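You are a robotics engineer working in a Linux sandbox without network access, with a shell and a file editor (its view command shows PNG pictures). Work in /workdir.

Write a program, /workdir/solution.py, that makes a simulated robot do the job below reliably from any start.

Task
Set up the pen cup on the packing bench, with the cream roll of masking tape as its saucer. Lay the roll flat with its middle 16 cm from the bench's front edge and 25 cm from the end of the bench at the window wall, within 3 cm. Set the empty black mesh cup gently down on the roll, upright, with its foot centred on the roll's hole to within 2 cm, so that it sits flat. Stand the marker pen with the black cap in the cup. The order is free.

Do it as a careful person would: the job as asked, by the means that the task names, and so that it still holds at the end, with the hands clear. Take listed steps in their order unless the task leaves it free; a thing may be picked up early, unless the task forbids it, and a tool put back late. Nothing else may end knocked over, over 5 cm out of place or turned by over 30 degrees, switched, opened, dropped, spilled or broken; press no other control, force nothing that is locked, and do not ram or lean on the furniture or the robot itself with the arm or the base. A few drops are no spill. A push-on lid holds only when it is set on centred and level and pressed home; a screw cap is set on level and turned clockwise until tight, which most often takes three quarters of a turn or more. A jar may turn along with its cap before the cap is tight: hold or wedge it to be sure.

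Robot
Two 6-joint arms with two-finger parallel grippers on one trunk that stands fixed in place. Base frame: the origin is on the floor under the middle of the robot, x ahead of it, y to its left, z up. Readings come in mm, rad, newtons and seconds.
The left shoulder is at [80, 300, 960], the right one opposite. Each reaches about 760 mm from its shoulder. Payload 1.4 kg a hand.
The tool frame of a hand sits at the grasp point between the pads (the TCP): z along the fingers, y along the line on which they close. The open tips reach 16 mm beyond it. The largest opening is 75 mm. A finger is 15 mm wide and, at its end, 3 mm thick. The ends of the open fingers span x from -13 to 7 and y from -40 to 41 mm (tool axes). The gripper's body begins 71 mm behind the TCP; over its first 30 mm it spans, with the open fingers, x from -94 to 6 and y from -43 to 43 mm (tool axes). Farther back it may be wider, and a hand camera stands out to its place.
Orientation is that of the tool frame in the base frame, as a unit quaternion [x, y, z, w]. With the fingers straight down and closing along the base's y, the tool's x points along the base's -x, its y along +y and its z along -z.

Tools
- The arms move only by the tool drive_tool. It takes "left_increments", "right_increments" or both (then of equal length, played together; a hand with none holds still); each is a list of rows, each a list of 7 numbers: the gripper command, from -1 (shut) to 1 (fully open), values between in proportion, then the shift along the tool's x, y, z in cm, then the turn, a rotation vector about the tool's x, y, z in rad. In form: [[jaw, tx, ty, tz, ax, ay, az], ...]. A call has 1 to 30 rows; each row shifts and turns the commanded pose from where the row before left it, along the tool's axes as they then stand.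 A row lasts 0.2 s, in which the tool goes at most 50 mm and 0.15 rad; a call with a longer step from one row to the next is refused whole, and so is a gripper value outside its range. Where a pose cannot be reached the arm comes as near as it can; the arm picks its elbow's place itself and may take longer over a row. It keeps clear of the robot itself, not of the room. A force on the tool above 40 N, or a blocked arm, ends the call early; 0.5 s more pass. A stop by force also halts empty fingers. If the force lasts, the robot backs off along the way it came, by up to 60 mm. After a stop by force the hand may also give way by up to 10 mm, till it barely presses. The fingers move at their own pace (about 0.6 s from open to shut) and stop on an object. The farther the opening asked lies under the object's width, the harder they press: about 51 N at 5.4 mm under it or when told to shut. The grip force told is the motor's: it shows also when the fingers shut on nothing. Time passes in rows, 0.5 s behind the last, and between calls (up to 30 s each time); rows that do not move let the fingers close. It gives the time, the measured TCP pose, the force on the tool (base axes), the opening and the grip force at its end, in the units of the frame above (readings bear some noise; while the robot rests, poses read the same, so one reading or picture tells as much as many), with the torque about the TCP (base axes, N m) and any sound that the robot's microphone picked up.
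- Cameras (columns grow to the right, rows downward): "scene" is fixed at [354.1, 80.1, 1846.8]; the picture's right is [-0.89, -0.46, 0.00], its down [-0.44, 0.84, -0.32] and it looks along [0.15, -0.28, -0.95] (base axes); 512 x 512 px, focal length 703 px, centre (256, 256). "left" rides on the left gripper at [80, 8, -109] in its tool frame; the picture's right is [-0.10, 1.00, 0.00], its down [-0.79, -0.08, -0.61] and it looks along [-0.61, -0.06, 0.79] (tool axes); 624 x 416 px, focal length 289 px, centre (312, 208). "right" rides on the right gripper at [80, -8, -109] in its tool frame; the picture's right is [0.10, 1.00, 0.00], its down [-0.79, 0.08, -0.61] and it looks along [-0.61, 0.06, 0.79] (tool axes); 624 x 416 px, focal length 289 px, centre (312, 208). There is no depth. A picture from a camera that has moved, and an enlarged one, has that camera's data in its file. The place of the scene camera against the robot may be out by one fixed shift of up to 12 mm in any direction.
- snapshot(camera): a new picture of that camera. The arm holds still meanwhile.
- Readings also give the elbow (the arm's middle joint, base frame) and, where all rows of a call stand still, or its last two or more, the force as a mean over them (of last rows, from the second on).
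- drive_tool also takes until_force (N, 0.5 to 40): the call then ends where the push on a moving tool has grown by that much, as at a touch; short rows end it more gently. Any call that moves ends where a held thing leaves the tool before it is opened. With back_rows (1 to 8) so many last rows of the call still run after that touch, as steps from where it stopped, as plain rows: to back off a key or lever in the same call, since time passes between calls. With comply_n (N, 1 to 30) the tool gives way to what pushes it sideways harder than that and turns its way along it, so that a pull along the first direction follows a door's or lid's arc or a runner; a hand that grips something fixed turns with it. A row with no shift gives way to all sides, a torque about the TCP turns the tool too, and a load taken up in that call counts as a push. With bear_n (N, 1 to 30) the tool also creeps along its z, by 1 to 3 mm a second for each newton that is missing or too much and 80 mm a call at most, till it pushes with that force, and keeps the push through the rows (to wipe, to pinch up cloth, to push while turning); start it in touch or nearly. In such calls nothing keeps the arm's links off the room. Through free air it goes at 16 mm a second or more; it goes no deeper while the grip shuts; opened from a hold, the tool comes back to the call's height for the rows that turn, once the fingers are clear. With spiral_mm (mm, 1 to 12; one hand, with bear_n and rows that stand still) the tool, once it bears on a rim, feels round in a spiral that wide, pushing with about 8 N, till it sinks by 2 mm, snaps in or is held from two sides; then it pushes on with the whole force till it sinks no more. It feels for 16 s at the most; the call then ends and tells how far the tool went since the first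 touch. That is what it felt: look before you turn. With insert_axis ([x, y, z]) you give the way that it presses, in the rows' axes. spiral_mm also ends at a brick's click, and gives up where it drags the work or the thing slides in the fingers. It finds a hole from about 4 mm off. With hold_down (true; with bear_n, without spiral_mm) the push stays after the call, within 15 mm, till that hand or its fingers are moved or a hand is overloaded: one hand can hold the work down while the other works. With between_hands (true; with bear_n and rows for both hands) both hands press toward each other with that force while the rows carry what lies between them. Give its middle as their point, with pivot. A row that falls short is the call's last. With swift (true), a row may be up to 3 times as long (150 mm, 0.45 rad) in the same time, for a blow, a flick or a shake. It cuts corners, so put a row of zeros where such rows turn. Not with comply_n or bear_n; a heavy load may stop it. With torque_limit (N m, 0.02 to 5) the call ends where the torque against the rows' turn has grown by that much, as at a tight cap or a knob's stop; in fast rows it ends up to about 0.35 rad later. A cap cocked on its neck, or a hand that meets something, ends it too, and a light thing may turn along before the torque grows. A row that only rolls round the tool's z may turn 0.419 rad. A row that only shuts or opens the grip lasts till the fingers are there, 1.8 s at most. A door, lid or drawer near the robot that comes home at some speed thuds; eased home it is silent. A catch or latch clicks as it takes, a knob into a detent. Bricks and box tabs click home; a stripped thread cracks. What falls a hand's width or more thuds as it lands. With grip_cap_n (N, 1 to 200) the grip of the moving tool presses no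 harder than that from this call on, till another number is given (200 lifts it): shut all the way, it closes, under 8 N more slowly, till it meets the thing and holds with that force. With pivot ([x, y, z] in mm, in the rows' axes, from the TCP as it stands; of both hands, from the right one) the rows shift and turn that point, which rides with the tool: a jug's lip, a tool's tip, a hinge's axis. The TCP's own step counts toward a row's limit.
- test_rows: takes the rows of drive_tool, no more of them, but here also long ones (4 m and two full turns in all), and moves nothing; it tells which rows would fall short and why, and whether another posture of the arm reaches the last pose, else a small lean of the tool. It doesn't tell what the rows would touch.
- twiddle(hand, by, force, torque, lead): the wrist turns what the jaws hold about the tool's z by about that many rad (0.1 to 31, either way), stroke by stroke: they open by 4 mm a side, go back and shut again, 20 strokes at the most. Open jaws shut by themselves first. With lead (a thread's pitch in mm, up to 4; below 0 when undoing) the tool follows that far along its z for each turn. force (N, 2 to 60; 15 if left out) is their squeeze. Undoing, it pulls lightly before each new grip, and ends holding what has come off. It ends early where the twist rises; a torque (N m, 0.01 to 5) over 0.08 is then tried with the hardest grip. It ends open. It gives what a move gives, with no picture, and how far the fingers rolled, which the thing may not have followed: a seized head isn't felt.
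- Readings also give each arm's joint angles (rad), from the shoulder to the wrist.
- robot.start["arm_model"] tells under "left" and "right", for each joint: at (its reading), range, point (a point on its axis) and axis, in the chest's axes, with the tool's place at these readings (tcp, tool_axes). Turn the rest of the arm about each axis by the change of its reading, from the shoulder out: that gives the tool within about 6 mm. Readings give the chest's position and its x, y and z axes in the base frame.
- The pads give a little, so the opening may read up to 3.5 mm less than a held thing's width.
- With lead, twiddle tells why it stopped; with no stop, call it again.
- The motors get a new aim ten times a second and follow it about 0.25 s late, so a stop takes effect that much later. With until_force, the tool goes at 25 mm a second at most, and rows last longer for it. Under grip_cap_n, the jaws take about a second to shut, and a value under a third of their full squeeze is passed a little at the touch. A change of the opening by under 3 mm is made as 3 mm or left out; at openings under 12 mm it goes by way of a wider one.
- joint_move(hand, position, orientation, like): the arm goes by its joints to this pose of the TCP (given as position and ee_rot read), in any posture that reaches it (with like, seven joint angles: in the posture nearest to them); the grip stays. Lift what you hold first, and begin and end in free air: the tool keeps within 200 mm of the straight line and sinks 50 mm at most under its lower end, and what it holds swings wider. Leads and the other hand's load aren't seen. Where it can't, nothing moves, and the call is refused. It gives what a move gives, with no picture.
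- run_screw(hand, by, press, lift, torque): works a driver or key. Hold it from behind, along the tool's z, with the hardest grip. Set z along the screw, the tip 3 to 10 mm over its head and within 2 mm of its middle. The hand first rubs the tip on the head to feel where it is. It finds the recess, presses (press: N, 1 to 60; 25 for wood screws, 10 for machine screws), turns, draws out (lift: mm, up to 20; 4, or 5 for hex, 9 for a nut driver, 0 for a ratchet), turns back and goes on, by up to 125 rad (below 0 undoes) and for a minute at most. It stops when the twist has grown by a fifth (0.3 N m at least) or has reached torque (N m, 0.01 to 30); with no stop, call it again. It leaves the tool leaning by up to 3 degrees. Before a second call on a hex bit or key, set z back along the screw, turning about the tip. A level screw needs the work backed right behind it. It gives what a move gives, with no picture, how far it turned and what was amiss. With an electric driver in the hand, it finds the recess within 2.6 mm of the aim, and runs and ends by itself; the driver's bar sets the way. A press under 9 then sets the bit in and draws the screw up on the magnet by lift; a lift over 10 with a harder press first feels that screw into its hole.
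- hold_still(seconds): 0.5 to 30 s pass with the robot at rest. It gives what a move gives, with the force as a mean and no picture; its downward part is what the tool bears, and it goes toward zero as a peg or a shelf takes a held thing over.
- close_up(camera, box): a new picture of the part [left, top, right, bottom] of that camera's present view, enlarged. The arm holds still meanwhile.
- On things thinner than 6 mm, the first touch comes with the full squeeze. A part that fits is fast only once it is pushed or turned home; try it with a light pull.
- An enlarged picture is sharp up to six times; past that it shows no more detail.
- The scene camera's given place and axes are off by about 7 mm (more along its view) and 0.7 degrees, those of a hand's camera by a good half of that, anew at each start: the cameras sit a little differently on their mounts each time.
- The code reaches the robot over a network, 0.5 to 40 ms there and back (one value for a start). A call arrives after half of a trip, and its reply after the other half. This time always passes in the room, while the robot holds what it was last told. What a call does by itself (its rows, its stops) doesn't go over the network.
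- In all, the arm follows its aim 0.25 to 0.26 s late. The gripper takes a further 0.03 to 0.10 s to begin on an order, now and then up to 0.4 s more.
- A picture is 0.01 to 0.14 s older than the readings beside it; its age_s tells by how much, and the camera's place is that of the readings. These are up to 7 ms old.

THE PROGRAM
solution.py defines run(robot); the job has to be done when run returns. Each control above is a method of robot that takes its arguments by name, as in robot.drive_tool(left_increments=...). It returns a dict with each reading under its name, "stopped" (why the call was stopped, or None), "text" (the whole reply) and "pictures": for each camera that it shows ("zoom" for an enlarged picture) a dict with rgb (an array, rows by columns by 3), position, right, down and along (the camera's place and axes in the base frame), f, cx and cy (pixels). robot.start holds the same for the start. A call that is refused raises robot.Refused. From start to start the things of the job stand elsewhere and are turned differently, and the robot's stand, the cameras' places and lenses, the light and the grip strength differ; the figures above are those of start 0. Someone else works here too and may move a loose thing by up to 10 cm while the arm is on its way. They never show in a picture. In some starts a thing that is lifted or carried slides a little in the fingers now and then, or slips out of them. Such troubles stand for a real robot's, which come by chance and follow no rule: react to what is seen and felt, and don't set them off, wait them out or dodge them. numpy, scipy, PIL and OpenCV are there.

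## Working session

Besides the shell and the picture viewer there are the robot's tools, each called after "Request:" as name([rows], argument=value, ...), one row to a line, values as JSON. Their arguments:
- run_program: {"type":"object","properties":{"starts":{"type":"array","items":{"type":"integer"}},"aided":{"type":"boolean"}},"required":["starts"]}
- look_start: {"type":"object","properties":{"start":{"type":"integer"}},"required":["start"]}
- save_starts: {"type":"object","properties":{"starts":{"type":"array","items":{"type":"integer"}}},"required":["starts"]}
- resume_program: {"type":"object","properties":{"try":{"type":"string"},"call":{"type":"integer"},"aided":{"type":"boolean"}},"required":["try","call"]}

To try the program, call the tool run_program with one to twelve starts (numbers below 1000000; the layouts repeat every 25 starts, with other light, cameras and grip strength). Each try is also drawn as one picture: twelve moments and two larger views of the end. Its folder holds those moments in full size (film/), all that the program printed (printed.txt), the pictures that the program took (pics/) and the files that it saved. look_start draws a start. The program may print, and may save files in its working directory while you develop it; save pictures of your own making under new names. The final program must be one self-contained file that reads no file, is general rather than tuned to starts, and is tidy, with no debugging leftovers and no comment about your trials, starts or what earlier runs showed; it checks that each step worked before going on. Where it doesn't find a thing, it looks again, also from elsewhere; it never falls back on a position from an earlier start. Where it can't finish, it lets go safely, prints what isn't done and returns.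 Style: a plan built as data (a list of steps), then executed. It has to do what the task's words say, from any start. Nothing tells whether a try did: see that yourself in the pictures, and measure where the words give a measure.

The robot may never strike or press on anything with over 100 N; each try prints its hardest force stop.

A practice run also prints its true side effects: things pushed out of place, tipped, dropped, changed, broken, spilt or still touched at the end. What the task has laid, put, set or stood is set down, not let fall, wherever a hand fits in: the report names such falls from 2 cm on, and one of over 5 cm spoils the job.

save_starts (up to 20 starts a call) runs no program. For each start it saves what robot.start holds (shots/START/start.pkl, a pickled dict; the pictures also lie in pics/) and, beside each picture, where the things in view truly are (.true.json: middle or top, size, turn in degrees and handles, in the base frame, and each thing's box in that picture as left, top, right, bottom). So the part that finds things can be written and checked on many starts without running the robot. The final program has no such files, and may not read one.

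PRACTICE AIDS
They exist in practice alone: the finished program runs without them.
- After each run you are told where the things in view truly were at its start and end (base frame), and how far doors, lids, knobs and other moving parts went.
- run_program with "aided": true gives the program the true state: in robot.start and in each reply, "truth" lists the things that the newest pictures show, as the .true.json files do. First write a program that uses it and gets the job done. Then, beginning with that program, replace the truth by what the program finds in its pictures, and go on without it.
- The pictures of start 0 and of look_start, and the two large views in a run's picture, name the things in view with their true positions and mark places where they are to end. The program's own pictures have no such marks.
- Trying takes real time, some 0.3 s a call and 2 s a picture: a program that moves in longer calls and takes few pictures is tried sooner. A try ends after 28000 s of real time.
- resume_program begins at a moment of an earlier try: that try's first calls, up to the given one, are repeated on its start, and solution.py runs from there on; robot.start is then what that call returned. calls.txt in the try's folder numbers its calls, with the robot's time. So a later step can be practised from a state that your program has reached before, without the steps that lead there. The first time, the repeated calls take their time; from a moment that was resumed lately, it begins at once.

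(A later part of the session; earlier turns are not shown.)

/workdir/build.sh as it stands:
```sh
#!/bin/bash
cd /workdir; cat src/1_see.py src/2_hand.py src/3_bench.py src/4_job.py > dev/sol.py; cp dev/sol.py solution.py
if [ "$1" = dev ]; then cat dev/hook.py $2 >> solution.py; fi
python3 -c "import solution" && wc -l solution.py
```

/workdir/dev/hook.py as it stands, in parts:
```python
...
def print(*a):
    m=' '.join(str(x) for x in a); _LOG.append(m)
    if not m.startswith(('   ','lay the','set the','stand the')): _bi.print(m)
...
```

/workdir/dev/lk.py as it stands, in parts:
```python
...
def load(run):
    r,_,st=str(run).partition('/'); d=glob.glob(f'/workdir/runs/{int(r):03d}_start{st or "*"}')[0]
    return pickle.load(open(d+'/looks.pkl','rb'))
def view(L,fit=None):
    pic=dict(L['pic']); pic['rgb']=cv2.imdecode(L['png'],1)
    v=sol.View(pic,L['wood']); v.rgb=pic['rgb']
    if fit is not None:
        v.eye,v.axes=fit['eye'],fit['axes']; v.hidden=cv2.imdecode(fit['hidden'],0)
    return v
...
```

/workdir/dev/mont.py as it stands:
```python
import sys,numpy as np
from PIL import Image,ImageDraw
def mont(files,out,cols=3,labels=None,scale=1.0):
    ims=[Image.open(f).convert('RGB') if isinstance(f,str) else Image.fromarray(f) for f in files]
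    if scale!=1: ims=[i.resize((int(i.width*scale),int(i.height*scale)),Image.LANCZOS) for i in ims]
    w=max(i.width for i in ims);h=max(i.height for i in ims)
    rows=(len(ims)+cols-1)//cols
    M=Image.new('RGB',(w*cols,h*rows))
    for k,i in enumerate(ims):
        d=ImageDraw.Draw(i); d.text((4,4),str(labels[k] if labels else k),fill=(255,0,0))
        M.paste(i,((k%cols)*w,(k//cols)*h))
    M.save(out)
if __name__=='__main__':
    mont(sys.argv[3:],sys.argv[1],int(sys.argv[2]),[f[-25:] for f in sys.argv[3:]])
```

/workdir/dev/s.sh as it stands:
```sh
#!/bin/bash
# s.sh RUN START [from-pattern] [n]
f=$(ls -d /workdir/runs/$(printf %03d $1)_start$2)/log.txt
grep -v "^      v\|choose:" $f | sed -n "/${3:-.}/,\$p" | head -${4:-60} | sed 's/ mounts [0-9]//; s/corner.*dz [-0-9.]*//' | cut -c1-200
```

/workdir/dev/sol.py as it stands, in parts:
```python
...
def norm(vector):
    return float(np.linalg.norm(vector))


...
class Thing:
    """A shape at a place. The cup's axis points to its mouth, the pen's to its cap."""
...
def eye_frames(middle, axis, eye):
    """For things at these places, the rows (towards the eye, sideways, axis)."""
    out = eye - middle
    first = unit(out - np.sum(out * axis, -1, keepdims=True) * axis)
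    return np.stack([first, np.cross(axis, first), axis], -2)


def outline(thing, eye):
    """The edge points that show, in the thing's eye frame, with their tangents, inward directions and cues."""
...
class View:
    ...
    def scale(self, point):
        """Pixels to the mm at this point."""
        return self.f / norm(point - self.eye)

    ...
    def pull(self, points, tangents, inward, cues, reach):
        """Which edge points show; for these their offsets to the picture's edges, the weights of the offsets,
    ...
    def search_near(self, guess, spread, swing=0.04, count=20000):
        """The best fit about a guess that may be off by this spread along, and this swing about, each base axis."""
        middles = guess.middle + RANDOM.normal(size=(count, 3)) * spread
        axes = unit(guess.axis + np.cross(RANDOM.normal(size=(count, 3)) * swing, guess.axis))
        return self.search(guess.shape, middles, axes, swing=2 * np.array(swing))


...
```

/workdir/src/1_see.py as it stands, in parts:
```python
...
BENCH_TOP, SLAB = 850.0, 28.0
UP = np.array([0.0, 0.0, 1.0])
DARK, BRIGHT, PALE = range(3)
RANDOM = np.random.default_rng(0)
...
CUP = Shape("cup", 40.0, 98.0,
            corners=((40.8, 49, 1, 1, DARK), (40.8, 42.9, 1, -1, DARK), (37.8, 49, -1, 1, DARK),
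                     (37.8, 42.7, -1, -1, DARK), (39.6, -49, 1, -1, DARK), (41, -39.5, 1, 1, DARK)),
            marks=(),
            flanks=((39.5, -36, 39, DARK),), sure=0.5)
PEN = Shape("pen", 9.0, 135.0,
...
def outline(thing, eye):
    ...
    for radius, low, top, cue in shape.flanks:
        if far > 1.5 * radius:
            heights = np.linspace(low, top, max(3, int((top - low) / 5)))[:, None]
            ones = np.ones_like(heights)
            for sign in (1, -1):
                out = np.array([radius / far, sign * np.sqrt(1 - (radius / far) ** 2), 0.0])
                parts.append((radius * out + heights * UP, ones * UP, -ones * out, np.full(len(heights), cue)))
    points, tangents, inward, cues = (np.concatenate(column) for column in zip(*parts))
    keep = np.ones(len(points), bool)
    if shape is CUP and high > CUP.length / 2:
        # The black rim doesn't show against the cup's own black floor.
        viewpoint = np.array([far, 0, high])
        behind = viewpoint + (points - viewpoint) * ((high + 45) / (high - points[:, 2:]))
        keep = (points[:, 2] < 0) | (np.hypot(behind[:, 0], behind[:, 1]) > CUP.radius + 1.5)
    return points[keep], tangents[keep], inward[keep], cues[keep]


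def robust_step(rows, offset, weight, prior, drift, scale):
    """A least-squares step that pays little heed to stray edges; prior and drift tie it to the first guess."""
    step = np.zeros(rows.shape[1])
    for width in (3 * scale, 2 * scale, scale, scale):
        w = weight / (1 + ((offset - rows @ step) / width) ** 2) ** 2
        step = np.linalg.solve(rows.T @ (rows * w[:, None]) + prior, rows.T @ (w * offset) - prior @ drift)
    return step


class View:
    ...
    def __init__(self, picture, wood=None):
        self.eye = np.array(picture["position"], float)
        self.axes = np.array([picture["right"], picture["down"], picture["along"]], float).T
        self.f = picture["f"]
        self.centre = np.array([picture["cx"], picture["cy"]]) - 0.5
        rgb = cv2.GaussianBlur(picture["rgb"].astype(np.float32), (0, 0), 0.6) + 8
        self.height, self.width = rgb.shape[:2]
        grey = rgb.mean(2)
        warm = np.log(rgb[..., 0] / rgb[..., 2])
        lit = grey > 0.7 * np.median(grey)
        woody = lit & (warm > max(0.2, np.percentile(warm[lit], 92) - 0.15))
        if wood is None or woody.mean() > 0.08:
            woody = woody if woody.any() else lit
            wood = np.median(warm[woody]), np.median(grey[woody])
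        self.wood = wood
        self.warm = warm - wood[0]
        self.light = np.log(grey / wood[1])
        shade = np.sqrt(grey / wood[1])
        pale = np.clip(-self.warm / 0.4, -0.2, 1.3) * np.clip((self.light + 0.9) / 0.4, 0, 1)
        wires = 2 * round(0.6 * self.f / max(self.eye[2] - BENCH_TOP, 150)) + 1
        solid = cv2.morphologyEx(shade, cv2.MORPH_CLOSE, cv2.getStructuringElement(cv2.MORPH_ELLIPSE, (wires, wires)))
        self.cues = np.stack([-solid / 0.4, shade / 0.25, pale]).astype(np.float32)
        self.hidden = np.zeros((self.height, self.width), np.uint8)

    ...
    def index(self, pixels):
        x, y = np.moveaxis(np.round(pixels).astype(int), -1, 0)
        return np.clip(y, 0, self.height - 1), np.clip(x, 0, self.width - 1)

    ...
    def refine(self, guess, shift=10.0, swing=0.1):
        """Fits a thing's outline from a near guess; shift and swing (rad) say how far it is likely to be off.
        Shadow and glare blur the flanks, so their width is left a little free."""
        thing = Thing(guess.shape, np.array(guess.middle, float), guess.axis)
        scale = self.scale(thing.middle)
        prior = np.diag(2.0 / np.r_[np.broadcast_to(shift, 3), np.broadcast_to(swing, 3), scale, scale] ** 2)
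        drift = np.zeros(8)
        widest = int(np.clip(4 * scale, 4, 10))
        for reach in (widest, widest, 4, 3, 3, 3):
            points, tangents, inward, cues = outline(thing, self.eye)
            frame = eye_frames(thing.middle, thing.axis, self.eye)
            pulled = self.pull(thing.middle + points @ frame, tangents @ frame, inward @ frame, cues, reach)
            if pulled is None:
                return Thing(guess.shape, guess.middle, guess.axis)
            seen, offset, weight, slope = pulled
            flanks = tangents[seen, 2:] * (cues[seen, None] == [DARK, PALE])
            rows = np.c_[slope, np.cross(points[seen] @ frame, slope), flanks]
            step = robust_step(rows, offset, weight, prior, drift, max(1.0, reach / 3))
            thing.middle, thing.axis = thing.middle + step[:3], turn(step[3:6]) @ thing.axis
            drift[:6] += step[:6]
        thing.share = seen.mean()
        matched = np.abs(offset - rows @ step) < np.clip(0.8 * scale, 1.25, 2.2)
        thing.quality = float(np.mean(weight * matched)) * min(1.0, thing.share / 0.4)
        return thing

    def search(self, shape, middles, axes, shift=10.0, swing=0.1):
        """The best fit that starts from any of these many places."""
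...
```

Request:
run_program(starts=[2,5,8,11,12,13,14,15], aided=true)

```text
start 2: the program ran to its end; ended at 151 s after 135 calls; force stops 0; side effects: none; picture: runs/010_start2/film.png
truly, at the start (base frame, mm): masking tape middle [448.0, -105.0, 862.0], turned 60.0 degrees; pen pot middle [649.0, -257.0, 899.0], turned -130.0 degrees; marker pen middle [420.0, 70.0, 859.0], turned -96.0 degrees; parcel scale tare button middle [606.0, 340.0, 914.0], slid to -0.0 (shut 0.0, open 2.0); pick-up card middle [530.0, 130.0, 850.0], turned -86.0 degrees; rubber stamp middle [690.0, 150.0, 889.0], turned -82.0 degrees; top drawer middle [611.0, 30.0, 641.0], slid to 0.0 (shut 0.0, open 328.0); parcel scale middle [805.0, 400.0, 1060.0], turned -90.0 degrees
truly, at the end (base frame, mm): masking tape middle [554.0, -45.0, 862.0], turned 52.0 degrees; pen pot middle [568.0, -51.0, 924.0], turned -106.0 degrees; marker pen middle [589.0, -57.0, 946.0], turned 178.0 degrees; pick-up card middle [530.0, 130.0, 850.0], turned -86.0 degrees; parcel scale tare button middle [606.0, 340.0, 914.0], slid to -0.0 (shut 0.0, open 2.0); rubber stamp middle [690.0, 150.0, 889.0], turned -82.0 degrees
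truly, parts that move: parcel scale tare button slides from 0 (shut) to 2 (open) mm: -0 at the start, -0 to -0 on the way, -0 at the end; top drawer slides from 0 (shut) to 328 (open) mm: 0 at the start, 0 to 0 on the way, 0 at the end; ink pad lid turns from 0 (shut) to 170 (open) degrees: 170 at the start, 170 to 170 on the way, 170 at the end; second drawer slides from 0 (shut) to 328 (open) mm: 0 at the start, 0 to 0 on the way, 0 at the end
all done
cpu 17.6 calls 135 pics 49

start 5: the program ran to its end; ended at 163 s after 144 calls; force stops 0; side effects: none; picture: runs/010_start5/film.png
truly, at the start (base frame, mm): masking tape middle [529.0, -244.0, 862.0], turned -68.0 degrees; pen pot middle [710.0, -66.0, 899.0], turned -152.0 degrees; marker pen middle [420.0, 47.0, 859.0], turned -114.0 degrees; pick-up card middle [530.0, 130.0, 850.0], turned -86.0 degrees; rubber stamp middle [690.0, 150.0, 889.0], turned -82.0 degrees; top drawer middle [611.0, 30.0, 641.0], slid to 0.0 (shut 0.0, open 328.0); parcel scale middle [805.0, 400.0, 1060.0], turned -90.0 degrees
truly, at the end (base frame, mm): masking tape middle [556.0, -46.0, 862.0], turned -44.0 degrees; pen pot middle [565.0, -36.0, 924.0], turned -159.0 degrees; marker pen middle [578.0, -19.0, 946.0], turned -132.0 degrees; pick-up card middle [530.0, 130.0, 850.0], turned -86.0 degrees; rubber stamp middle [690.0, 150.0, 889.0], turned -82.0 degrees
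truly, parts that move: top drawer slides from 0 (shut) to 328 (open) mm: 0 at the start, 0 to 0 on the way, 0 at the end; ink pad lid turns from 0 (shut) to 170 (open) degrees: 170 at the start, 170 to 170 on the way, 170 at the end; parcel scale tare button slides from 0 (shut) to 2 (open) mm: -0 at the start, -0 to -0 on the way, -0 at the end; second drawer slides from 0 (shut) to 328 (open) mm: 0 at the start, 0 to 0 on the way, 0 at the end
all done
cpu 28.4 calls 144 pics 56

start 8: the program ran to its end; ended at 162 s after 148 calls; force stops 0; side effects: none; picture: runs/010_start8/film.png
truly, at the start (base frame, mm): masking tape middle [491.0, -186.0, 862.0], turned 68.0 degrees; pen pot middle [691.0, -123.0, 899.0], turned -33.0 degrees; marker pen middle [440.0, -20.0, 859.0], turned -90.0 degrees; parcel scale tare button middle [606.0, 340.0, 914.0], slid to -0.0 (shut 0.0, open 2.0); pick-up card middle [530.0, 130.0, 850.0], turned -86.0 degrees; rubber stamp middle [690.0, 150.0, 889.0], turned -82.0 degrees; top drawer middle [611.0, 30.0, 641.0], slid to 0.0 (shut 0.0, open 328.0); parcel scale middle [805.0, 400.0, 1060.0], turned -90.0 degrees
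truly, at the end (base frame, mm): masking tape middle [553.0, -50.0, 862.0], turned 73.0 degrees; pen pot middle [566.0, -59.0, 924.0], turned -30.0 degrees; marker pen middle [582.0, -65.0, 945.0], turned 137.0 degrees; pick-up card middle [530.0, 130.0, 850.0], turned -86.0 degrees; parcel scale tare button middle [606.0, 340.0, 914.0], slid to -0.0 (shut 0.0, open 2.0); rubber stamp middle [690.0, 150.0, 889.0], turned -82.0 degrees
truly, parts that move: parcel scale tare button slides from 0 (shut) to 2 (open) mm: -0 at the start, -0 to -0 on the way, -0 at the end; top drawer slides from 0 (shut) to 328 (open) mm: 0 at the start, 0 to 0 on the way, 0 at the end; ink pad lid turns from 0 (shut) to 170 (open) degrees: 170 at the start, 170 to 170 on the way, 170 at the end; second drawer slides from 0 (shut) to 328 (open) mm: 0 at the start, 0 to 0 on the way, 0 at the end
all done
cpu 25.2 calls 148 pics 57

start 11: the program ran to its end; ended at 82 s after 89 calls; force stops 0; side effects: none; picture: runs/010_start11/film.png
truly, at the start (base frame, mm): masking tape middle [499.0, -211.0, 862.0], turned 12.0 degrees; pen pot middle [684.0, -85.0, 899.0], turned 152.0 degrees; marker pen middle [387.0, -82.0, 859.0], turned 99.0 degrees; pick-up card middle [480.0, 130.0, 850.0], turned -86.0 degrees; rubber stamp middle [640.0, 150.0, 889.0], turned -82.0 degrees; parcel scale middle [755.0, 400.0, 1060.0], turned -90.0 degrees; top drawer middle [561.0, 30.0, 641.0], slid to 0.0 (shut 0.0, open 328.0); tape dispenser middle [800.0, -180.0, 886.0], turned 0.0 degrees; ink pad middle [804.0, 130.0, 857.0], turned -90.0 degrees
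truly, at the end (base frame, mm): masking tape middle [507.0, -49.0, 862.0], turned 28.0 degrees; pen pot middle [763.0, -50.0, 899.0], turned 154.0 degrees; marker pen middle [387.0, -82.0, 859.0], turned 99.0 degrees; pick-up card middle [480.0, 130.0, 850.0], turned -86.0 degrees; rubber stamp middle [640.0, 150.0, 889.0], turned -82.0 degrees
truly, parts that move: top drawer slides from 0 (shut) to 328 (open) mm: 0 at the start, 0 to 0 on the way, 0 at the end; parcel scale tare button slides from 0 (shut) to 2 (open) mm: -0 at the start, -0 to -0 on the way, -0 at the end; ink pad lid turns from 0 (shut) to 170 (open) degrees: 170 at the start, 170 to 170 on the way, 170 at the end; second drawer slides from 0 (shut) to 328 (open) mm: 0 at the start, 0 to 0 on the way, 0 at the end
the cup has been moved by 85 mm
no hand can take the cup where it is
no hand can take the cup where it is
no hand can take the cup where it is
no hand can take the cup where it is
no hand can take the cup where it is
no hand can take the cup where it is
no hand can take the cup where it is
not done: set the cup on the roll
not done: stand the pen in the cup
cpu 23.4 calls 89 pics 55

start 12: the program ran to its end; ended at 202 s after 181 calls; force stops 0; side effects: none; picture: runs/010_start12/film.png
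truly, at the start (base frame, mm): masking tape middle [445.0, -238.0, 862.0], turned -15.0 degrees; pen pot middle [700.0, -222.0, 899.0], turned 178.0 degrees; marker pen middle [419.0, 70.0, 859.0], turned -102.0 degrees; pick-up card middle [530.0, 130.0, 850.0], turned -86.0 degrees; rubber stamp middle [690.0, 150.0, 889.0], turned -82.0 degrees; calculator middle [539.0, 65.0, 600.0], turned -60.0 degrees; top drawer middle [611.0, 30.0, 641.0], slid to 0.0 (shut 0.0, open 328.0); parcel scale middle [805.0, 400.0, 1060.0], turned -90.0 degrees
truly, at the end (base frame, mm): masking tape middle [555.0, -51.0, 862.0], turned 0.0 degrees; pen pot middle [563.0, -50.0, 924.0], turned -155.0 degrees; marker pen middle [586.0, -51.0, 946.0], turned -179.0 degrees; pick-up card middle [530.0, 130.0, 850.0], turned -86.0 degrees; rubber stamp middle [690.0, 150.0, 889.0], turned -82.0 degrees
truly, parts that move: top drawer slides from 0 (shut) to 328 (open) mm: 0 at the start, 0 to 0 on the way, 0 at the end; parcel scale tare button slides from 0 (shut) to 2 (open) mm: -0 at the start, -0 to -0 on the way, -0 at the end; ink pad lid turns from 0 (shut) to 170 (open) degrees: 170 at the start, 170 to 170 on the way, 170 at the end; second drawer slides from 0 (shut) to 328 (open) mm: 0 at the start, 0 to 0 on the way, 0 at the end
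all done
cpu 33.1 calls 181 pics 70

start 13: the program ran to its end; ended at 163 s after 150 calls; force stops 0; side effects: none; picture: runs/010_start13/film.png
truly, at the start (base frame, mm): masking tape middle [448.0, -249.0, 862.0], turned -155.0 degrees; pen pot middle [691.0, -153.0, 899.0], turned -8.0 degrees; marker pen middle [410.0, -66.0, 859.0], turned -85.0 degrees; parcel scale tare button middle [606.0, 290.0, 914.0], slid to -0.0 (shut 0.0, open 2.0); pick-up card middle [530.0, 80.0, 850.0], turned -86.0 degrees; rubber stamp middle [690.0, 100.0, 889.0], turned -82.0 degrees; parcel scale middle [805.0, 350.0, 1060.0], turned -90.0 degrees; calculator middle [539.0, 15.0, 600.0], turned -60.0 degrees
truly, at the end (base frame, mm): masking tape middle [555.0, -99.0, 862.0], turned -138.0 degrees; pen pot middle [566.0, -100.0, 924.0], turned -1.0 degrees; marker pen middle [586.0, -99.0, 946.0], turned 176.0 degrees; parcel scale tare button middle [606.0, 290.0, 914.0], slid to -0.0 (shut 0.0, open 2.0); pick-up card middle [530.0, 80.0, 850.0], turned -86.0 degrees; rubber stamp middle [690.0, 100.0, 889.0], turned -82.0 degrees
truly, parts that move: parcel scale tare button slides from 0 (shut) to 2 (open) mm: -0 at the start, -0 to -0 on the way, -0 at the end; top drawer slides from 0 (shut) to 328 (open) mm: 0 at the start, 0 to 0 on the way, 0 at the end; ink pad lid turns from 0 (shut) to 170 (open) degrees: 170 at the start, 170 to 170 on the way, 170 at the end; second drawer slides from 0 (shut) to 328 (open) mm: 0 at the start, 0 to 0 on the way, 0 at the end
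all done
cpu 21.7 calls 150 pics 54

start 14: the program ran to its end; ended at 176 s after 160 calls; force stops 0; side effects: none; picture: runs/010_start14/film.png
truly, at the start (base frame, mm): masking tape middle [536.0, -198.0, 862.0], turned 75.0 degrees; pen pot middle [669.0, -309.0, 899.0], turned 7.0 degrees; marker pen middle [427.0, -92.0, 859.0], turned -81.0 degrees; parcel scale tare button middle [606.0, 290.0, 914.0], slid to -0.0 (shut 0.0, open 2.0); pick-up card middle [530.0, 80.0, 850.0], turned -86.0 degrees; rubber stamp middle [690.0, 100.0, 889.0], turned -82.0 degrees; parcel scale middle [805.0, 350.0, 1060.0], turned -90.0 degrees; top drawer middle [611.0, -20.0, 641.0], slid to 0.0 (shut 0.0, open 328.0)
truly, at the end (base frame, mm): masking tape middle [553.0, -95.0, 862.0], turned 75.0 degrees; pen pot middle [570.0, -92.0, 924.0], turned 24.0 degrees; marker pen middle [590.0, -89.0, 947.0], turned -175.0 degrees; parcel scale tare button middle [606.0, 290.0, 914.0], slid to -0.0 (shut 0.0, open 2.0); pick-up card middle [530.0, 80.0, 850.0], turned -86.0 degrees; rubber stamp middle [690.0, 100.0, 889.0], turned -82.0 degrees
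truly, parts that move: parcel scale tare button slides from 0 (shut) to 2 (open) mm: -0 at the start, -0 to -0 on the way, -0 at the end; top drawer slides from 0 (shut) to 328 (open) mm: 0 at the start, 0 to 0 on the way, 0 at the end; second drawer slides from 0 (shut) to 328 (open) mm: 0 at the start, 0 to 0 on the way, 0 at the end; ink pad lid turns from 0 (shut) to 170 (open) degrees: 170 at the start, 170 to 170 on the way, 170 at the end
the roll has been moved by 64 mm
all done
cpu 36.1 calls 160 pics 64

start 15: the program ran to its end; ended at 276 s after 254 calls; force stops 0; side effects: pen pot tipped; picture: runs/010_start15/film.png
truly, at the start (base frame, mm): masking tape middle [542.0, -155.0, 862.0], turned 116.0 degrees; pen pot middle [695.0, -228.0, 899.0], turned -150.0 degrees; marker pen middle [427.0, 37.0, 859.0], turned -95.0 degrees; parcel scale tare button middle [606.0, 340.0, 914.0], slid to -0.0 (shut 0.0, open 2.0); pick-up card middle [530.0, 130.0, 850.0], turned -86.0 degrees; rubber stamp middle [690.0, 150.0, 889.0], turned -82.0 degrees; top drawer middle [611.0, 30.0, 641.0], slid to 0.0 (shut 0.0, open 328.0); parcel scale middle [805.0, 400.0, 1060.0], turned -90.0 degrees
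truly, at the end (base frame, mm): masking tape middle [550.0, -44.0, 862.0], turned 105.0 degrees; pen pot middle [528.0, -42.0, 911.0], turned -123.0 degrees; marker pen middle [494.0, -40.0, 900.0], turned -2.0 degrees; pick-up card middle [530.0, 130.0, 850.0], turned -86.0 degrees; parcel scale tare button middle [606.0, 340.0, 914.0], slid to -0.0 (shut 0.0, open 2.0); rubber stamp middle [690.0, 150.0, 889.0], turned -82.0 degrees
truly, parts that move: parcel scale tare button slides from 0 (shut) to 2 (open) mm: -0 at the start, -0 to -0 on the way, -0 at the end; top drawer slides from 0 (shut) to 328 (open) mm: 0 at the start, 0 to 0 on the way, 0 at the end; ink pad lid turns from 0 (shut) to 170 (open) degrees: 170 at the start, 170 to 170 on the way, 170 at the end; second drawer slides from 0 (shut) to 328 (open) mm: 0 at the start, 0 to 0 on the way, 0 at the end
the roll has been moved by 89 mm
no hand can take the cup where it is
no hand can take the cup where it is
no hand can take the cup where it is
no hand can take the cup where it is
not done: set the cup on the roll
cpu 73.7 calls 254 pics 122
```

```bash
cd /workdir && cat > dev/sum.py <<'E'
"""one line per start: true end state and events"""
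import sys,glob,re,pickle,numpy as np
sys.path.insert(0,'/workdir/dev')
for r in sys.argv[1:]:
  for d in sorted(glob.glob(f'/workdir/runs/{int(r):03d}_start*'),key=lambda d:int(d.split('start')[-1])):
    L=open(d+'/log.txt').read().split('\n'); o=[]
    for l in L:
        if 'survey:' in l:
            m=re.search(r'TRUE roll\[(.*?)\].*cup\[(.*?)\]t(\S+)',l)
            if m:
                a,b=eval(m.group(1)),eval(m.group(2))
                if abs(b[2]-924)<4 and o and o[-1].startswith(('cup','pen')): o[-1]+=f"->({b[0]-a[0]},{b[1]-a[1]})t{m.group(3)}"
        elif l.startswith('   release'):
            n={'masking':'roll','pen':'cup','marker':'pen'}[l.split()[1]]; o.append(n+'['+','.join(x.rstrip('.') for x in re.search(r'\[(.*)\]',l).group(1).split())+']')
        elif 'TRUE MOVE' in l: o.append('MV:'+l.split()[3]+'@'+l.split()[-3])
        elif '!!' in l: o.append('!!'+l[11:70])
    print(d.split('/')[-1],' '.join(o)[:330],'|',L[-3][:20])
E
python3 dev/sum.py 10; dev/s.sh 10 15 "stand the pen" 24 | cut -c1-185| sed 's/TRUE roll.*cup/cup/'
```

```text
010_start2 roll[0,0,-1] cup[0,0,0]->(14,-6)t0 pen[5,4,-1]->(14,-6)t0 | all done
010_start5 roll[0,0,-1] MV:pen@61 cup[-1,7,0]->(8,10)t0 pen[3,3,0]->(9,10)t0 | all done
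010_start8 roll[0,0,-1] cup[0,-3,-4]->(13,-9)t0 pen[6,-6,-2]->(13,-9)t0 | all done
010_start11 roll[0,0,-1] MV:pen@55 | not done: stand the 
010_start12 roll[0,0,-1] cup[0,0,-1]->(17,-4)t0 cup[-1,0,0]->(8,1)t0 pen[3,1,-1]->(8,1)t0 | all done
010_start13 roll[0,0,-1] cup[2,0,0]->(11,-1)t0 pen[4,0,-1]->(11,-1)t0 | all done
010_start14 MV:masking@17 roll[0,0,-1] cup[1,0,0]->(16,3)t0 pen[1,0,0]->(17,3)t0 | all done
010_start15 MV:masking@17 roll[0,0,-2] cup[-2,3,-2]->(-1,0)t5 cup[-1,-1,-1]->(11,-3)t0 pen[0,0,0]->(13,-3)t0 MV:marker@196 MV:marker@197 MV:marker@198 MV:marker@201 MV:marker@205 MV:marker@206 MV:marker@207 MV:pen@208 MV:marker@208 cup[-29,3,-16] | not done: set the cu
stand the pen in the cup
   [137 t142] recheck: saw pen roll cup
   [137 t142] match: left pen d[-1.7  3.3  3.7] 1.0deg bias [ 7.5 14.6  0.6] twist [-0.2  0.   0.9]
   [140 t145] match: left pen d[-0.6  2.1 -1.2] 0.2deg bias [ 6.7 16.7 -0.6] twist [-0.2  0.   1.2]
   [143 t149] sink: miss [1.7 0.3 0.2] [0.2 0.1 0.1] lag [ 0.7 -0.3  4.9] F 1.5
   [144 t149] match: left pen d[-0.9 -0.2 -0. ] 0.2deg bias [ 5.8 16.6 -0.6] twist [-0.2  0.   1.2]
   [146 t151] sink: miss [0.7 0.7 0.5] [-0.2  0.   0.1] lag [1.4 0.  3.9] F 3.1
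   [147 t152] set_jaw: 0 -> 15.6
   [150 t155] check_load: [48.1  0.  19.4] [0.983, 0.004, 0.185] tilt 90.5 err [ 0.3 -1.5  0.4] open 15.6 cup[561, -48, 924]t0 pen[429, 36, 883]t3
   [151 t155] recheck: saw cup
   [153 t161] check_load: [47.6  0.5 17.7] [0.99, 0.003, 0.144] tilt 165.3 err [-5.6 -6.8 17.7] open 15.6 cup[561, -48, 924]t0 pen[497, 18, 936]t77
   [154 t161] match: left cup d[ 2.7 -7.8 21.3] 2.0deg bias [ 6.8 10.1 17.3] twist [-0.5  2.   1.2]
   [157 t165] check_load: [47.6  0.5 17.7] [0.99, 0.003, 0.144] tilt 167.9 err [-8.7  3.2  1.5] open 15.6 cup[561, -48, 924]t0 pen[503, 14, 1067]t82
   [172 t186] sink: miss [0.1 0.1 2.1] [-0.5 -0.7  0.1] lag [-1.4  0.8 12.3] F 2.5
   release marker pen fell [0. 0. 0.]
   [185 t198] survey:  cup [173.3 251.2] z920 t3 roll [157.7 254.3] z862 t0 pen [194.6 250.2] z942 t170 stands True cup[563, -48, 924]t0 pen[586, -49, 947]t83
set the cup on the roll
   [189 t207] recheck: saw pen roll cup
   [189 t207] match: right cup d[-6.8  5.3  0.9] 3.8deg bias [ 8.7 15.4  3.4] twist [ 2.4 -4.  -2.1]
   [192 t211] match: right cup d[-0.6 -1.3 -2.1] 0.0deg bias [ 8.2 14.2  1.3] twist [ 2.4 -4.1 -2.1]
   [194 t214] sink: miss [-0.2  1.8  0.8] [-0.2  0.5 -0.2] lag [1.3 0.4 1.2] F 1.9
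   [195 t214] match: right cup d[-1.1  0.5  0.3] 0.3deg bias [ 7.  14.4  1.8] twist [ 2.5 -3.9 -2.2]
   [196 t216] sink: miss [-0.4  1.  -0.7] [-0.7  0.9 -0.2] lag [ 0.4  0.6 -4.6] F 0.6
   ** TRUE MOVE marker pen [586.0, -49.0, 947.0] yaw 175.0 -> [561.0, -46.0, 947.0] yaw -11.0 call 196 tag None
```

```bash
cd /workdir && grep -n "^      v.*cup\|survey" runs/010_start15/log.txt | sed -n '/\[185/{x;p;x;p};h' | cut -c1-150; grep -B12 "\[185" runs/010_start15/log.txt | grep "^      v" | cut -c1-150; dev/s.sh 10 15 "set the cup" 14 | cut -c1-185| sed 's/TRUE roll.*cup/cup/'; dev/s.sh 10 5 "set the cup" 18 | cut -c1-185| sed 's/TRUE roll.*cup/cup/'
```

```text
181:      v66 search cup [563.7 -66.  919.5] [-0.06, 0.02, 1.0] q0.68 s1.00
189:   [185 t198] survey: corner [ 393. -319.] 0.6 dz -17.0 cup [173.3 251.2] z920 t3 roll [157.7 254.3] z862 t0 pen [194.6 250.2] z942 t170 stands Tr
      v64 search cup [559.7 -65.5 923.2] [0.0, 0.0, 1.0] q0.77 s1.00
      v65 search cup [561.4 -65.2 919.9] [0.0, 0.0, 1.0] q0.59 s1.00
      v64 search cup [564.3 -66.2 913.1] [0.01, 0.02, 1.0] q0.81 s1.00
      v66 search cup [563.7 -66.  919.5] [-0.06, 0.02, 1.0] q0.68 s1.00
      v64 search roll [549.8 -63.5 862.3] [0.0, 0.0, 1.0] q0.96 s0.62
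      v67 search roll [548.8 -63.1 860.3] [-0.0, 0.0, 1.0] q1.00 s0.68
      v64 search pen [ 858.3 -224.7  859.2] [1.0, 0.01, 0.0] q0.59 s1.00
      v68 search pen [ 866.1 -224.9  849.8] [1.0, -0.01, 0.0] q0.22 s1.00
      v64 search pen [619.2 -69.5 890.1] [0.91, -0.06, -0.4] q0.64 s1.00
      v69 search pen [616.  -69.  897.8] [0.85, -0.05, -0.53] q0.46 s1.00
      v70 search pen [585.  -66.8 941.8] [-0.17, 0.0, -0.99] q0.73 s1.00
set the cup on the roll
   [64 t62] recheck: saw pen roll cup
   [64 t62] match: right cup d[ 1.9 -3.6 -4. ] 0.8deg bias [ 5.5 15.5 -7.3] twist [-0.3 -2.3  0.4]
   [68 t66] match: right cup d[ 0.1 -1.2 -0.1] 0.6deg bias [ 5.6 13.5 -7. ] twist [ 0.1 -2.1 -0.1]
   [71 t69] sink: miss [ 0.7  0.5 -4.1] [-0.5  0.2  0.2] lag [0.8 2.2 3.2] F 0.6
   [72 t69] match: right cup d[0.5 0.2 0.6] 0.5deg bias [ 5.6 13.7 -6.5] twist [-0.  -1.5  0.1]
   [73 t70] sink: miss [-0.8 -0.1 -2.1] [-0.3  1.1  0.2] lag [-0.4  2.  -0.8] F 1.6
   [74 t71] set_jaw: 0 -> 6.0
   [77 t75] check_load: [ 30.8 -39.6  30.5] [-0.825, 0.022, -0.565] tilt 3.2 err [6.7 2.6 0.6] open 6.0 cup[694, -228, 923]t2 pen[427, 37, 859]t0
   [78 t75] recheck: saw pen roll
   [81 t80] check_load: [ 31.  -37.1  31.9] [-0.815, 0.039, -0.579] tilt 1.2 err [ 7.   5.3 -0.3] open 6.0 cup[552, -47, 950]t2 pen[427, 37, 859]t0
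   [82 t80] recheck: saw pen
   [87 t84] reach: miss [-0.2  0.5  3.6] [ 0.2 -0.1  0. ] lag [-5.2 -0.4 -3.4]
   [91 t89] sink: miss [0.6 0.1 0.7] [-0.1 -0.   0. ] lag [-4.7 -0.5 -0.3] F 0.3
set the cup on the roll
   [53 t56] recheck: saw roll pen cup
   [53 t56] match: right cup d[ 1.1  5.2 -2.1] 0.9deg bias [ 1.8 10.2 -2.1] twist [-0.3 -0.3 -0.1]
   [56 t59] match: right cup d[-0.8  1.8  5.4] 3.7deg bias [-2.3  8.6  2.8] twist [ 0.3  3.1 -1.6]
   [57 t61] sink: miss [ 4.7  2.3 -3.1] [-1.8  1.9 -0.2] lag [ 0.2 -1.2 -7.9] F 0.7
   [58 t61] match: right cup d[ 0.7 -0.1 -0.7] 3.1deg bias [ 0.4 10.4  2.4] twist [-0.2  0.3 -0.5]
   [61 t63] sink: miss [1.3 0.5 2.5] [ 0.4 -0.6 -0.1] lag [ 0.6 -0.9 -4.8] F 0.8
   ** TRUE MOVE pen pot [710.0, -66.0, 899.0] yaw -152.0 -> [721.0, -62.0, 901.0] yaw -162.0 call 61 tag None
   [62 t65] set_jaw: 0 -> 6.1
   [65 t68] check_load: [42.7 37.4 19.6] [-0.918, -0.024, -0.397] tilt 2.5 err [-0.  -1.9  1. ] open 6.1 cup[720, -62, 922]t3 pen[420, 47, 859]t0
   [66 t68] recheck: saw roll pen
   [68 t73] reach: miss [-2.2 -2.  -7.1] [-0.6  1.1  0. ] lag [ -5.2  -5.2 -24.9]
   [69 t73] check_load: [42.4 37.9 19.6] [-0.918, -0.026, -0.397] tilt 1.2 err [-1.1 -3.1 -0. ] open 6.1 cup[563, -46, 947]t1 pen[420, 47, 859]t0
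   [70 t73] recheck: saw roll pen
   [77 t80] sink: miss [-0.8 -0.6 -1.4] [ 0.2 -0.2 -0.2] lag [-3.9 -2.9 -5.8] F -0.1
   release pen pot fell [-1.  7.  0.]
   [87 t88] survey:  cup [170.1 261.6] z924 t0 roll [163.  250.1] z862 t0 pen [ 28.6 342.8] z859 t90 stands False cup[564, -36, 924]t0 pen[420, 47, 859]t0
stand the pen in the cup
```

```bash
cd /workdir && grep -A30 "set the cup" runs/010_start15/log.txt | grep "search cup" | head -6 | cut -c1-110;  grep -A24 "set the cup" runs/010_start5/log.txt | grep "search cup" | head -5 | cut -c1-110; python3 - <<'E'
import sys; sys.path.insert(0,'dev')
import lk
for r in ('10/15','10/5'):
    print([(i,L['tag']) for i,L in enumerate(lk.load(r)) if L['fits'] and L['fits'][-1]['shape']=='cup' and L['tag'] in ('sight','check_load','first_sight',None)][:8])
E
```

```text
      v27 search cup [ 696.7 -247.8  895. ] [0.0, 0.01, 1.0] q0.87 s0.96
      v29 search cup [ 695.  -245.4  898.9] [0.0, -0.01, 1.0] q0.87 s0.62
      v30 search cup [ 695.4 -243.9  899.6] [-0.01, -0.0, 1.0] q0.70 s0.72
      v31 search cup [ 699.1 -244.   923.6] [0.05, 0.03, 1.0] q0.62 s0.67
      v33 search cup [557.4 -60.2 949.7] [-0.02, 0.01, 1.0] q0.57 s0.66
      v35 search cup [550.2 -58.2 911.5] [-0.0, 0.0, 1.0] q0.54 s1.00
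      v24 search cup [713.6 -66.4 896.9] [0.01, -0.01, 1.0] q0.75 s0.91
      v26 search cup [711.7 -69.7 904.4] [-0.05, -0.05, 1.0] q0.55 s0.63
      v27 search cup [713.2 -71.6 898.3] [0.04, 0.04, 1.0] q0.84 s0.63
      v28 search cup [723.8 -67.6 923. ] [-0.02, -0.04, 1.0] q0.86 s0.63
      v30 search cup [565.7 -52.9 947. ] [0.02, 0.01, 1.0] q0.85 s0.65
[(27, None), (29, None), (30, None), (31, 'check_load'), (33, 'check_load'), (40, None), (42, None), (43, None)]
[(24, None), (26, None), (27, None), (28, 'check_load'), (30, 'check_load'), (45, None)]
```

```bash
cd /workdir && python3 dev/lk.py 10/15 30 31 35 65 10/5:26 27 -z
```

```text
(no output)
```

View /workdir/view/a.png

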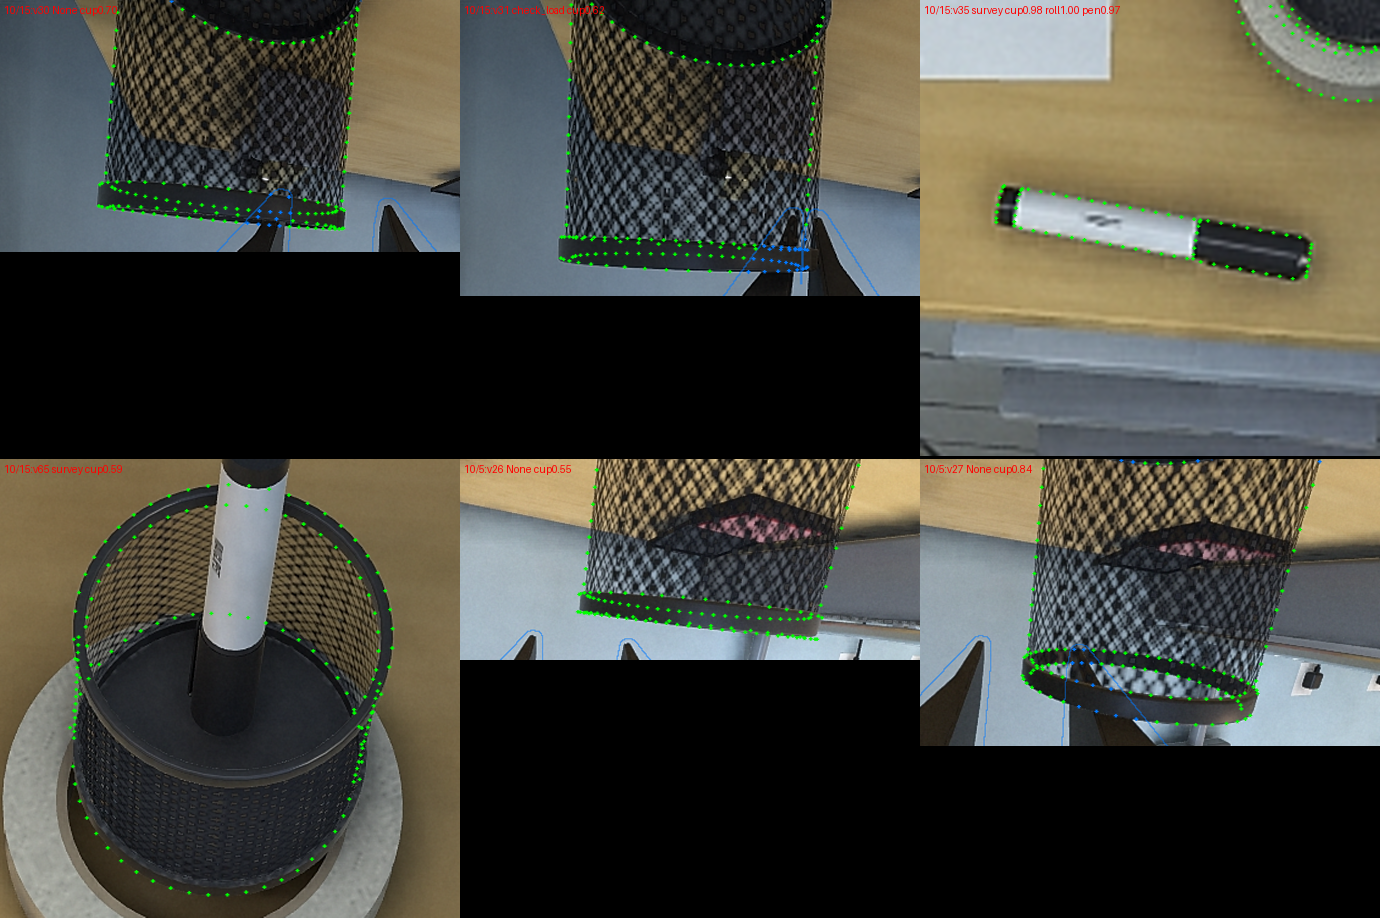

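```bash
cd /workdir && cat > dev/ev.py <<'E'
"""re-fit recorded hand-camera looks; error vs truth in raw camera frame, scatter within each approach"""
import sys,glob,pickle,numpy as np,cv2,importlib
sys.path.insert(0,'/workdir/dev')
import sol,lk
from multiprocessing import Pool
np.set_printoptions(precision=1,suppress=True,linewidth=200)
def raw(L,v,t):
    A=np.array([L['pic'][k] for k in('right','down','along')]).T; R=A@v.axes.T
    return np.array(L['pic']['position'])+R@(t.middle-v.eye),R@t.axis
def seqs(d,name):
    Ls=pickle.load(open(d+'/looks.pkl','rb')); out=[];cur=[]
    for i,L in enumerate(Ls):
        if L['tag']=='survey':
            if len(cur)>2: out.append(cur)
            cur=[]
        elif abs(L['pic']['f']-289)<2 and L['fits'] and L['fits'][0]['shape']==name and L['fits'][0]['guess'] is not None and L['truth']: cur.append((i,L))
    return out
def job(a):
    d,name=a; res=[]
    for s in seqs(d,name):
        rows=[]
        for i,L in s:
            f=L['fits'][0]; v=lk.view(L,f); g=sol.Thing(lk.SH[name],*f['guess']); T=L['truth'][name]
            if f['tag']=='check_load':
                if rows and rows[-1][-1]=='check_load': break
                fit=v.search_near(g,2.5,0.03,6000)
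            else:
                if rows and rows[-1][-1]=='check_load': break
                sp=[18.,4.,2.5][min(len(rows),2)]
                fit=v.search_near(g,(sp,sp,min(sp,7)),(0.004,0.004,0.04) if name=='pen' else [0.03,0.015][len(rows)>0])
            p,ax=raw(L,v,fit); rows.append((i,p-T['centre'],ax,fit.quality,T['tilt'],f['tag']))
        if len(rows)>=3: res.append((d.split('/')[-1],rows))
    return res
if __name__=='__main__':
    name=sys.argv[1]; ds=[d for r in sys.argv[2:] for d in sorted(glob.glob(f'/workdir/runs/{int(r):03d}_*'))]
    with Pool(2) as p: R=[x for r in p.map(job,[(d,name) for d in ds]) for x in r]
    E=[];A=[];Q=[]
    for d,rows in R:
        e=np.array([r[1] for r in rows[-3:]]); m=np.median(e,0); ax=np.array([r[2] for r in rows if r[-1]!='check_load']); ma=np.median(ax,0)
        for r in rows[-3:]:
            de=np.linalg.norm(r[1]-m); da=np.degrees(np.linalg.norm((r[2]-ma)[:2])) if r[-1]!='check_load' else 0
            E.append(de); Q.append(r[3])
            if da: A.append(da)
            if de>4 or da>2.2 or r[3]<0.6: print(d,'v',r[0],r[-1],r[1]-m,f"{da:.1f}deg q{r[3]:.2f}")
    print(len(E),'pos',np.percentile(E,[50,80,95,100]),'ang',np.percentile(A,[50,80,95,100]),'q',(100*np.percentile(Q,[0,5,20,50])))
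E
time python3 dev/ev.py cup 8 9 10
```

```text
008_start3 v 26 sight [ 0.   2.2 -1.8] 0.1deg q0.59
008_start4 v 24 sight [ 6.4  3.4 -1.7] 0.0deg q0.87
008_start5 v 36 sight [-0.4  1.4 -0.5] 0.2deg q0.55
009_start5 v 74 sight [-0.2  0.9  0. ] 0.3deg q0.57
010_start12 v 24 sight [ 1.5  4.6 -0.8] 0.1deg q0.82
010_start15 v 31 check_load [5.3 0.3 0.5] 0.0deg q0.63
010_start5 v 26 sight [-0.1  0.7  0. ] 2.9deg q0.56
87 pos [0.8 1.7 3.1 7.5] ang [0.2 0.3 0.5 2.9] q [55.2 60.6 69.1 77.3]
real	0m11.086s
user	0m19.140s
sys	0m1.731s
```

```bash
cd /workdir && cp src/1_see.py /tmp/1_see_old.py && python3 - <<'E'
p='src/1_see.py'; s=open(p).read()
s=s.replace("DARK, BRIGHT, PALE = range(3)","DARK, BRIGHT, PALE, MESH = range(4)")
s=s.replace("flanks=((39.5, -36, 39, DARK),)","flanks=((40.0, -36, 39, MESH),)")
a=s.index("    keep = np.ones(len(points), bool)"); b=s.index("    return points[keep]")
s=s[:a]+'''    keep = np.ones(len(points), bool)
    if shape is CUP:
        # An edge of the black rim doesn't show against the rim's other side or the cup's own floor.
        rays = points - [far, 0, high]
        share = (far ** 2 - np.sum(points[:, :2] ** 2, 1)) / np.sum(rays[:, :2] ** 2, 1)
        other = high + share * rays[:, 2]
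        covered = (np.abs(other - 46 - 0.6 * inward[:, 2]) < 3.3) | (share > 1) & (other < -40)
        keep = (points[:, 2] < 40) | ~covered
'''+s[b:]
a=s.index("        wires = 2 * round("); b=s.index("        self.hidden = np.zeros((self.height")
s=s[:a]+'''        black = 0.6 * np.clip(-self.warm / 0.7, 0, 1) - shade / 0.4
        zoom = self.f / max(self.eye[2] - BENCH_TOP, 150)
        solid = cv2.morphologyEx(black, cv2.MORPH_OPEN, disc(0.6 * zoom))
        filled = cv2.morphologyEx(black, cv2.MORPH_CLOSE, disc(2.0 * zoom))
        self.cues = np.stack([solid, shade / 0.25, pale, filled]).astype(np.float32)
'''+s[b:]
s=s.replace('''def robust_step(''','''def disc(radius):
    return cv2.getStructuringElement(cv2.MORPH_ELLIPSE, (2 * round(radius) + 1,) * 2)


def robust_step(''')
s=s.replace("flanks = tangents[seen, 2:] * (cues[seen, None] == [DARK, PALE])","flanks = tangents[seen, 2:] * ((cues[seen, None] == PALE) == [True, False])")
open(p,'w').write(s)
E
for n in pen roll; do python3 dev/ev.py $n 8 9 10 | tail -1; done; ./build.sh dev; for n in cup pen roll; do python3 dev/ev.py $n 8 9 10 | tail -8; done
```

```text
66 pos [ 1.   2.   3.5 13.7] ang [0.  0.2 0.2 0.3] q [ 90.1  96.9  99.8 100. ]
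87 pos [0.8 1.4 4.  5.4] ang [0.1 0.2 0.3 2. ] q [68.4 76.3 83.9 95.1]
1495 solution.py
008_start4 v 26 check_load [-6.9 -2.1  1. ] 0.0deg q0.75
010_start12 v 24 sight [ 1.5  4.6 -0.8] 0.1deg q0.87
010_start5 v 26 sight [-0.7 -0.2 -2.8] 2.8deg q0.71
87 pos [0.8 1.9 2.9 7.2] ang [0.1 0.3 0.5 2.8] q [67.1 73.3 80.2 87.1]
009_start10 v 55 check_load [-4.2  2.6 13.1] 0.0deg q0.99
66 pos [ 0.9  2.2  3.1 14. ] ang [0.1 0.1 0.2 0.3] q [ 90.2  98.2 100.  100. ]
009_start8 v 29 sight [ 0.3  5.3 -1.1] 0.1deg q0.97
009_start8 v 43 sight [ 1.2  4.9 -0.2] 0.2deg q0.97
009_start8 v 57 sight [2.3 3.9 0. ] 0.2deg q0.96
009_start8 v 71 sight [3.1 3.1 0. ] 0.3deg q0.99
010_start8 v 14 sight [0.4 4.1 0. ] 0.1deg q0.95
87 pos [0.8 1.4 4.  5.4] ang [0.1 0.2 0.3 2. ] q [68.4 76.3 83.9 95.1]
```

```bash
cd /workdir && python3 dev/lk.py 10/5 26 8/4:24 25 26 -z
```

```text
(no output)
```

View /workdir/view/a.png

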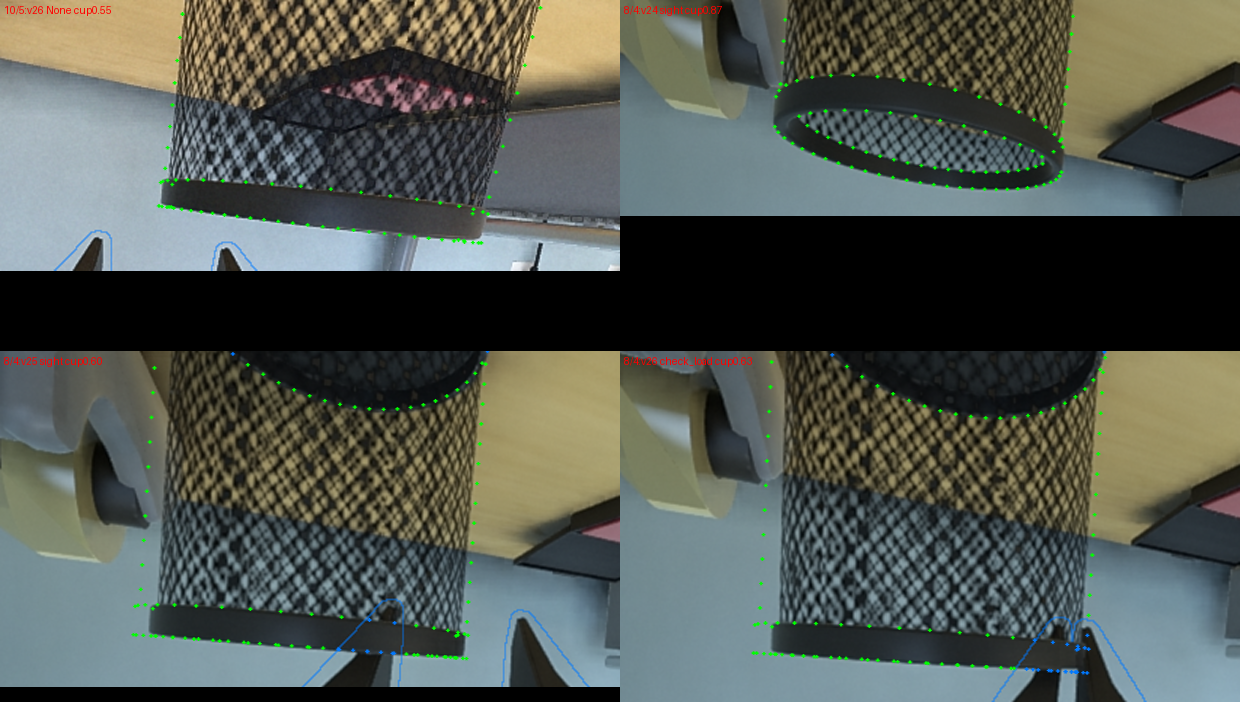

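```bash
cd /workdir && python3 - <<'E'
import sys,glob,numpy as np; sys.path.insert(0,'dev')
import sol,lk,ev
out=[]
for d in sorted(glob.glob('runs/0[01][089]_*')):
    try: S=ev.seqs(d,'cup')
    except Exception: continue
    for s in S[:1]:
        for i,L in s[:2]:
            f=L['fits'][0]; v=lk.view(L,f); t=v.search_near(sol.Thing(sol.CUP,f['middle'],f['axis']),2.,0.01,2000)
            p,tg,inw,c=sol.outline(t,v.eye); fr=sol.eye_frames(t.middle,t.axis,v.eye); m=c==sol.MESH
            r=v.pull(t.middle+p[m]@fr,tg[m]@fr,inw[m]@fr,c[m],5)
            if r and t.share>0.75: out.append((np.median(r[1])/v.scale(t.middle),v.scale(t.middle),r[2].mean()))
out=np.array(out); print(len(out),np.percentile(out,[5,25,50,75,95],axis=0).round(2).T)
E
```

```text
25 [[-0.7 -0.6 -0.6 -0.6 -0.5]
 [ 1.1  1.1  1.1  1.2  1.7]
 [ 0.9  0.9  1.   1.   1. ]]
```

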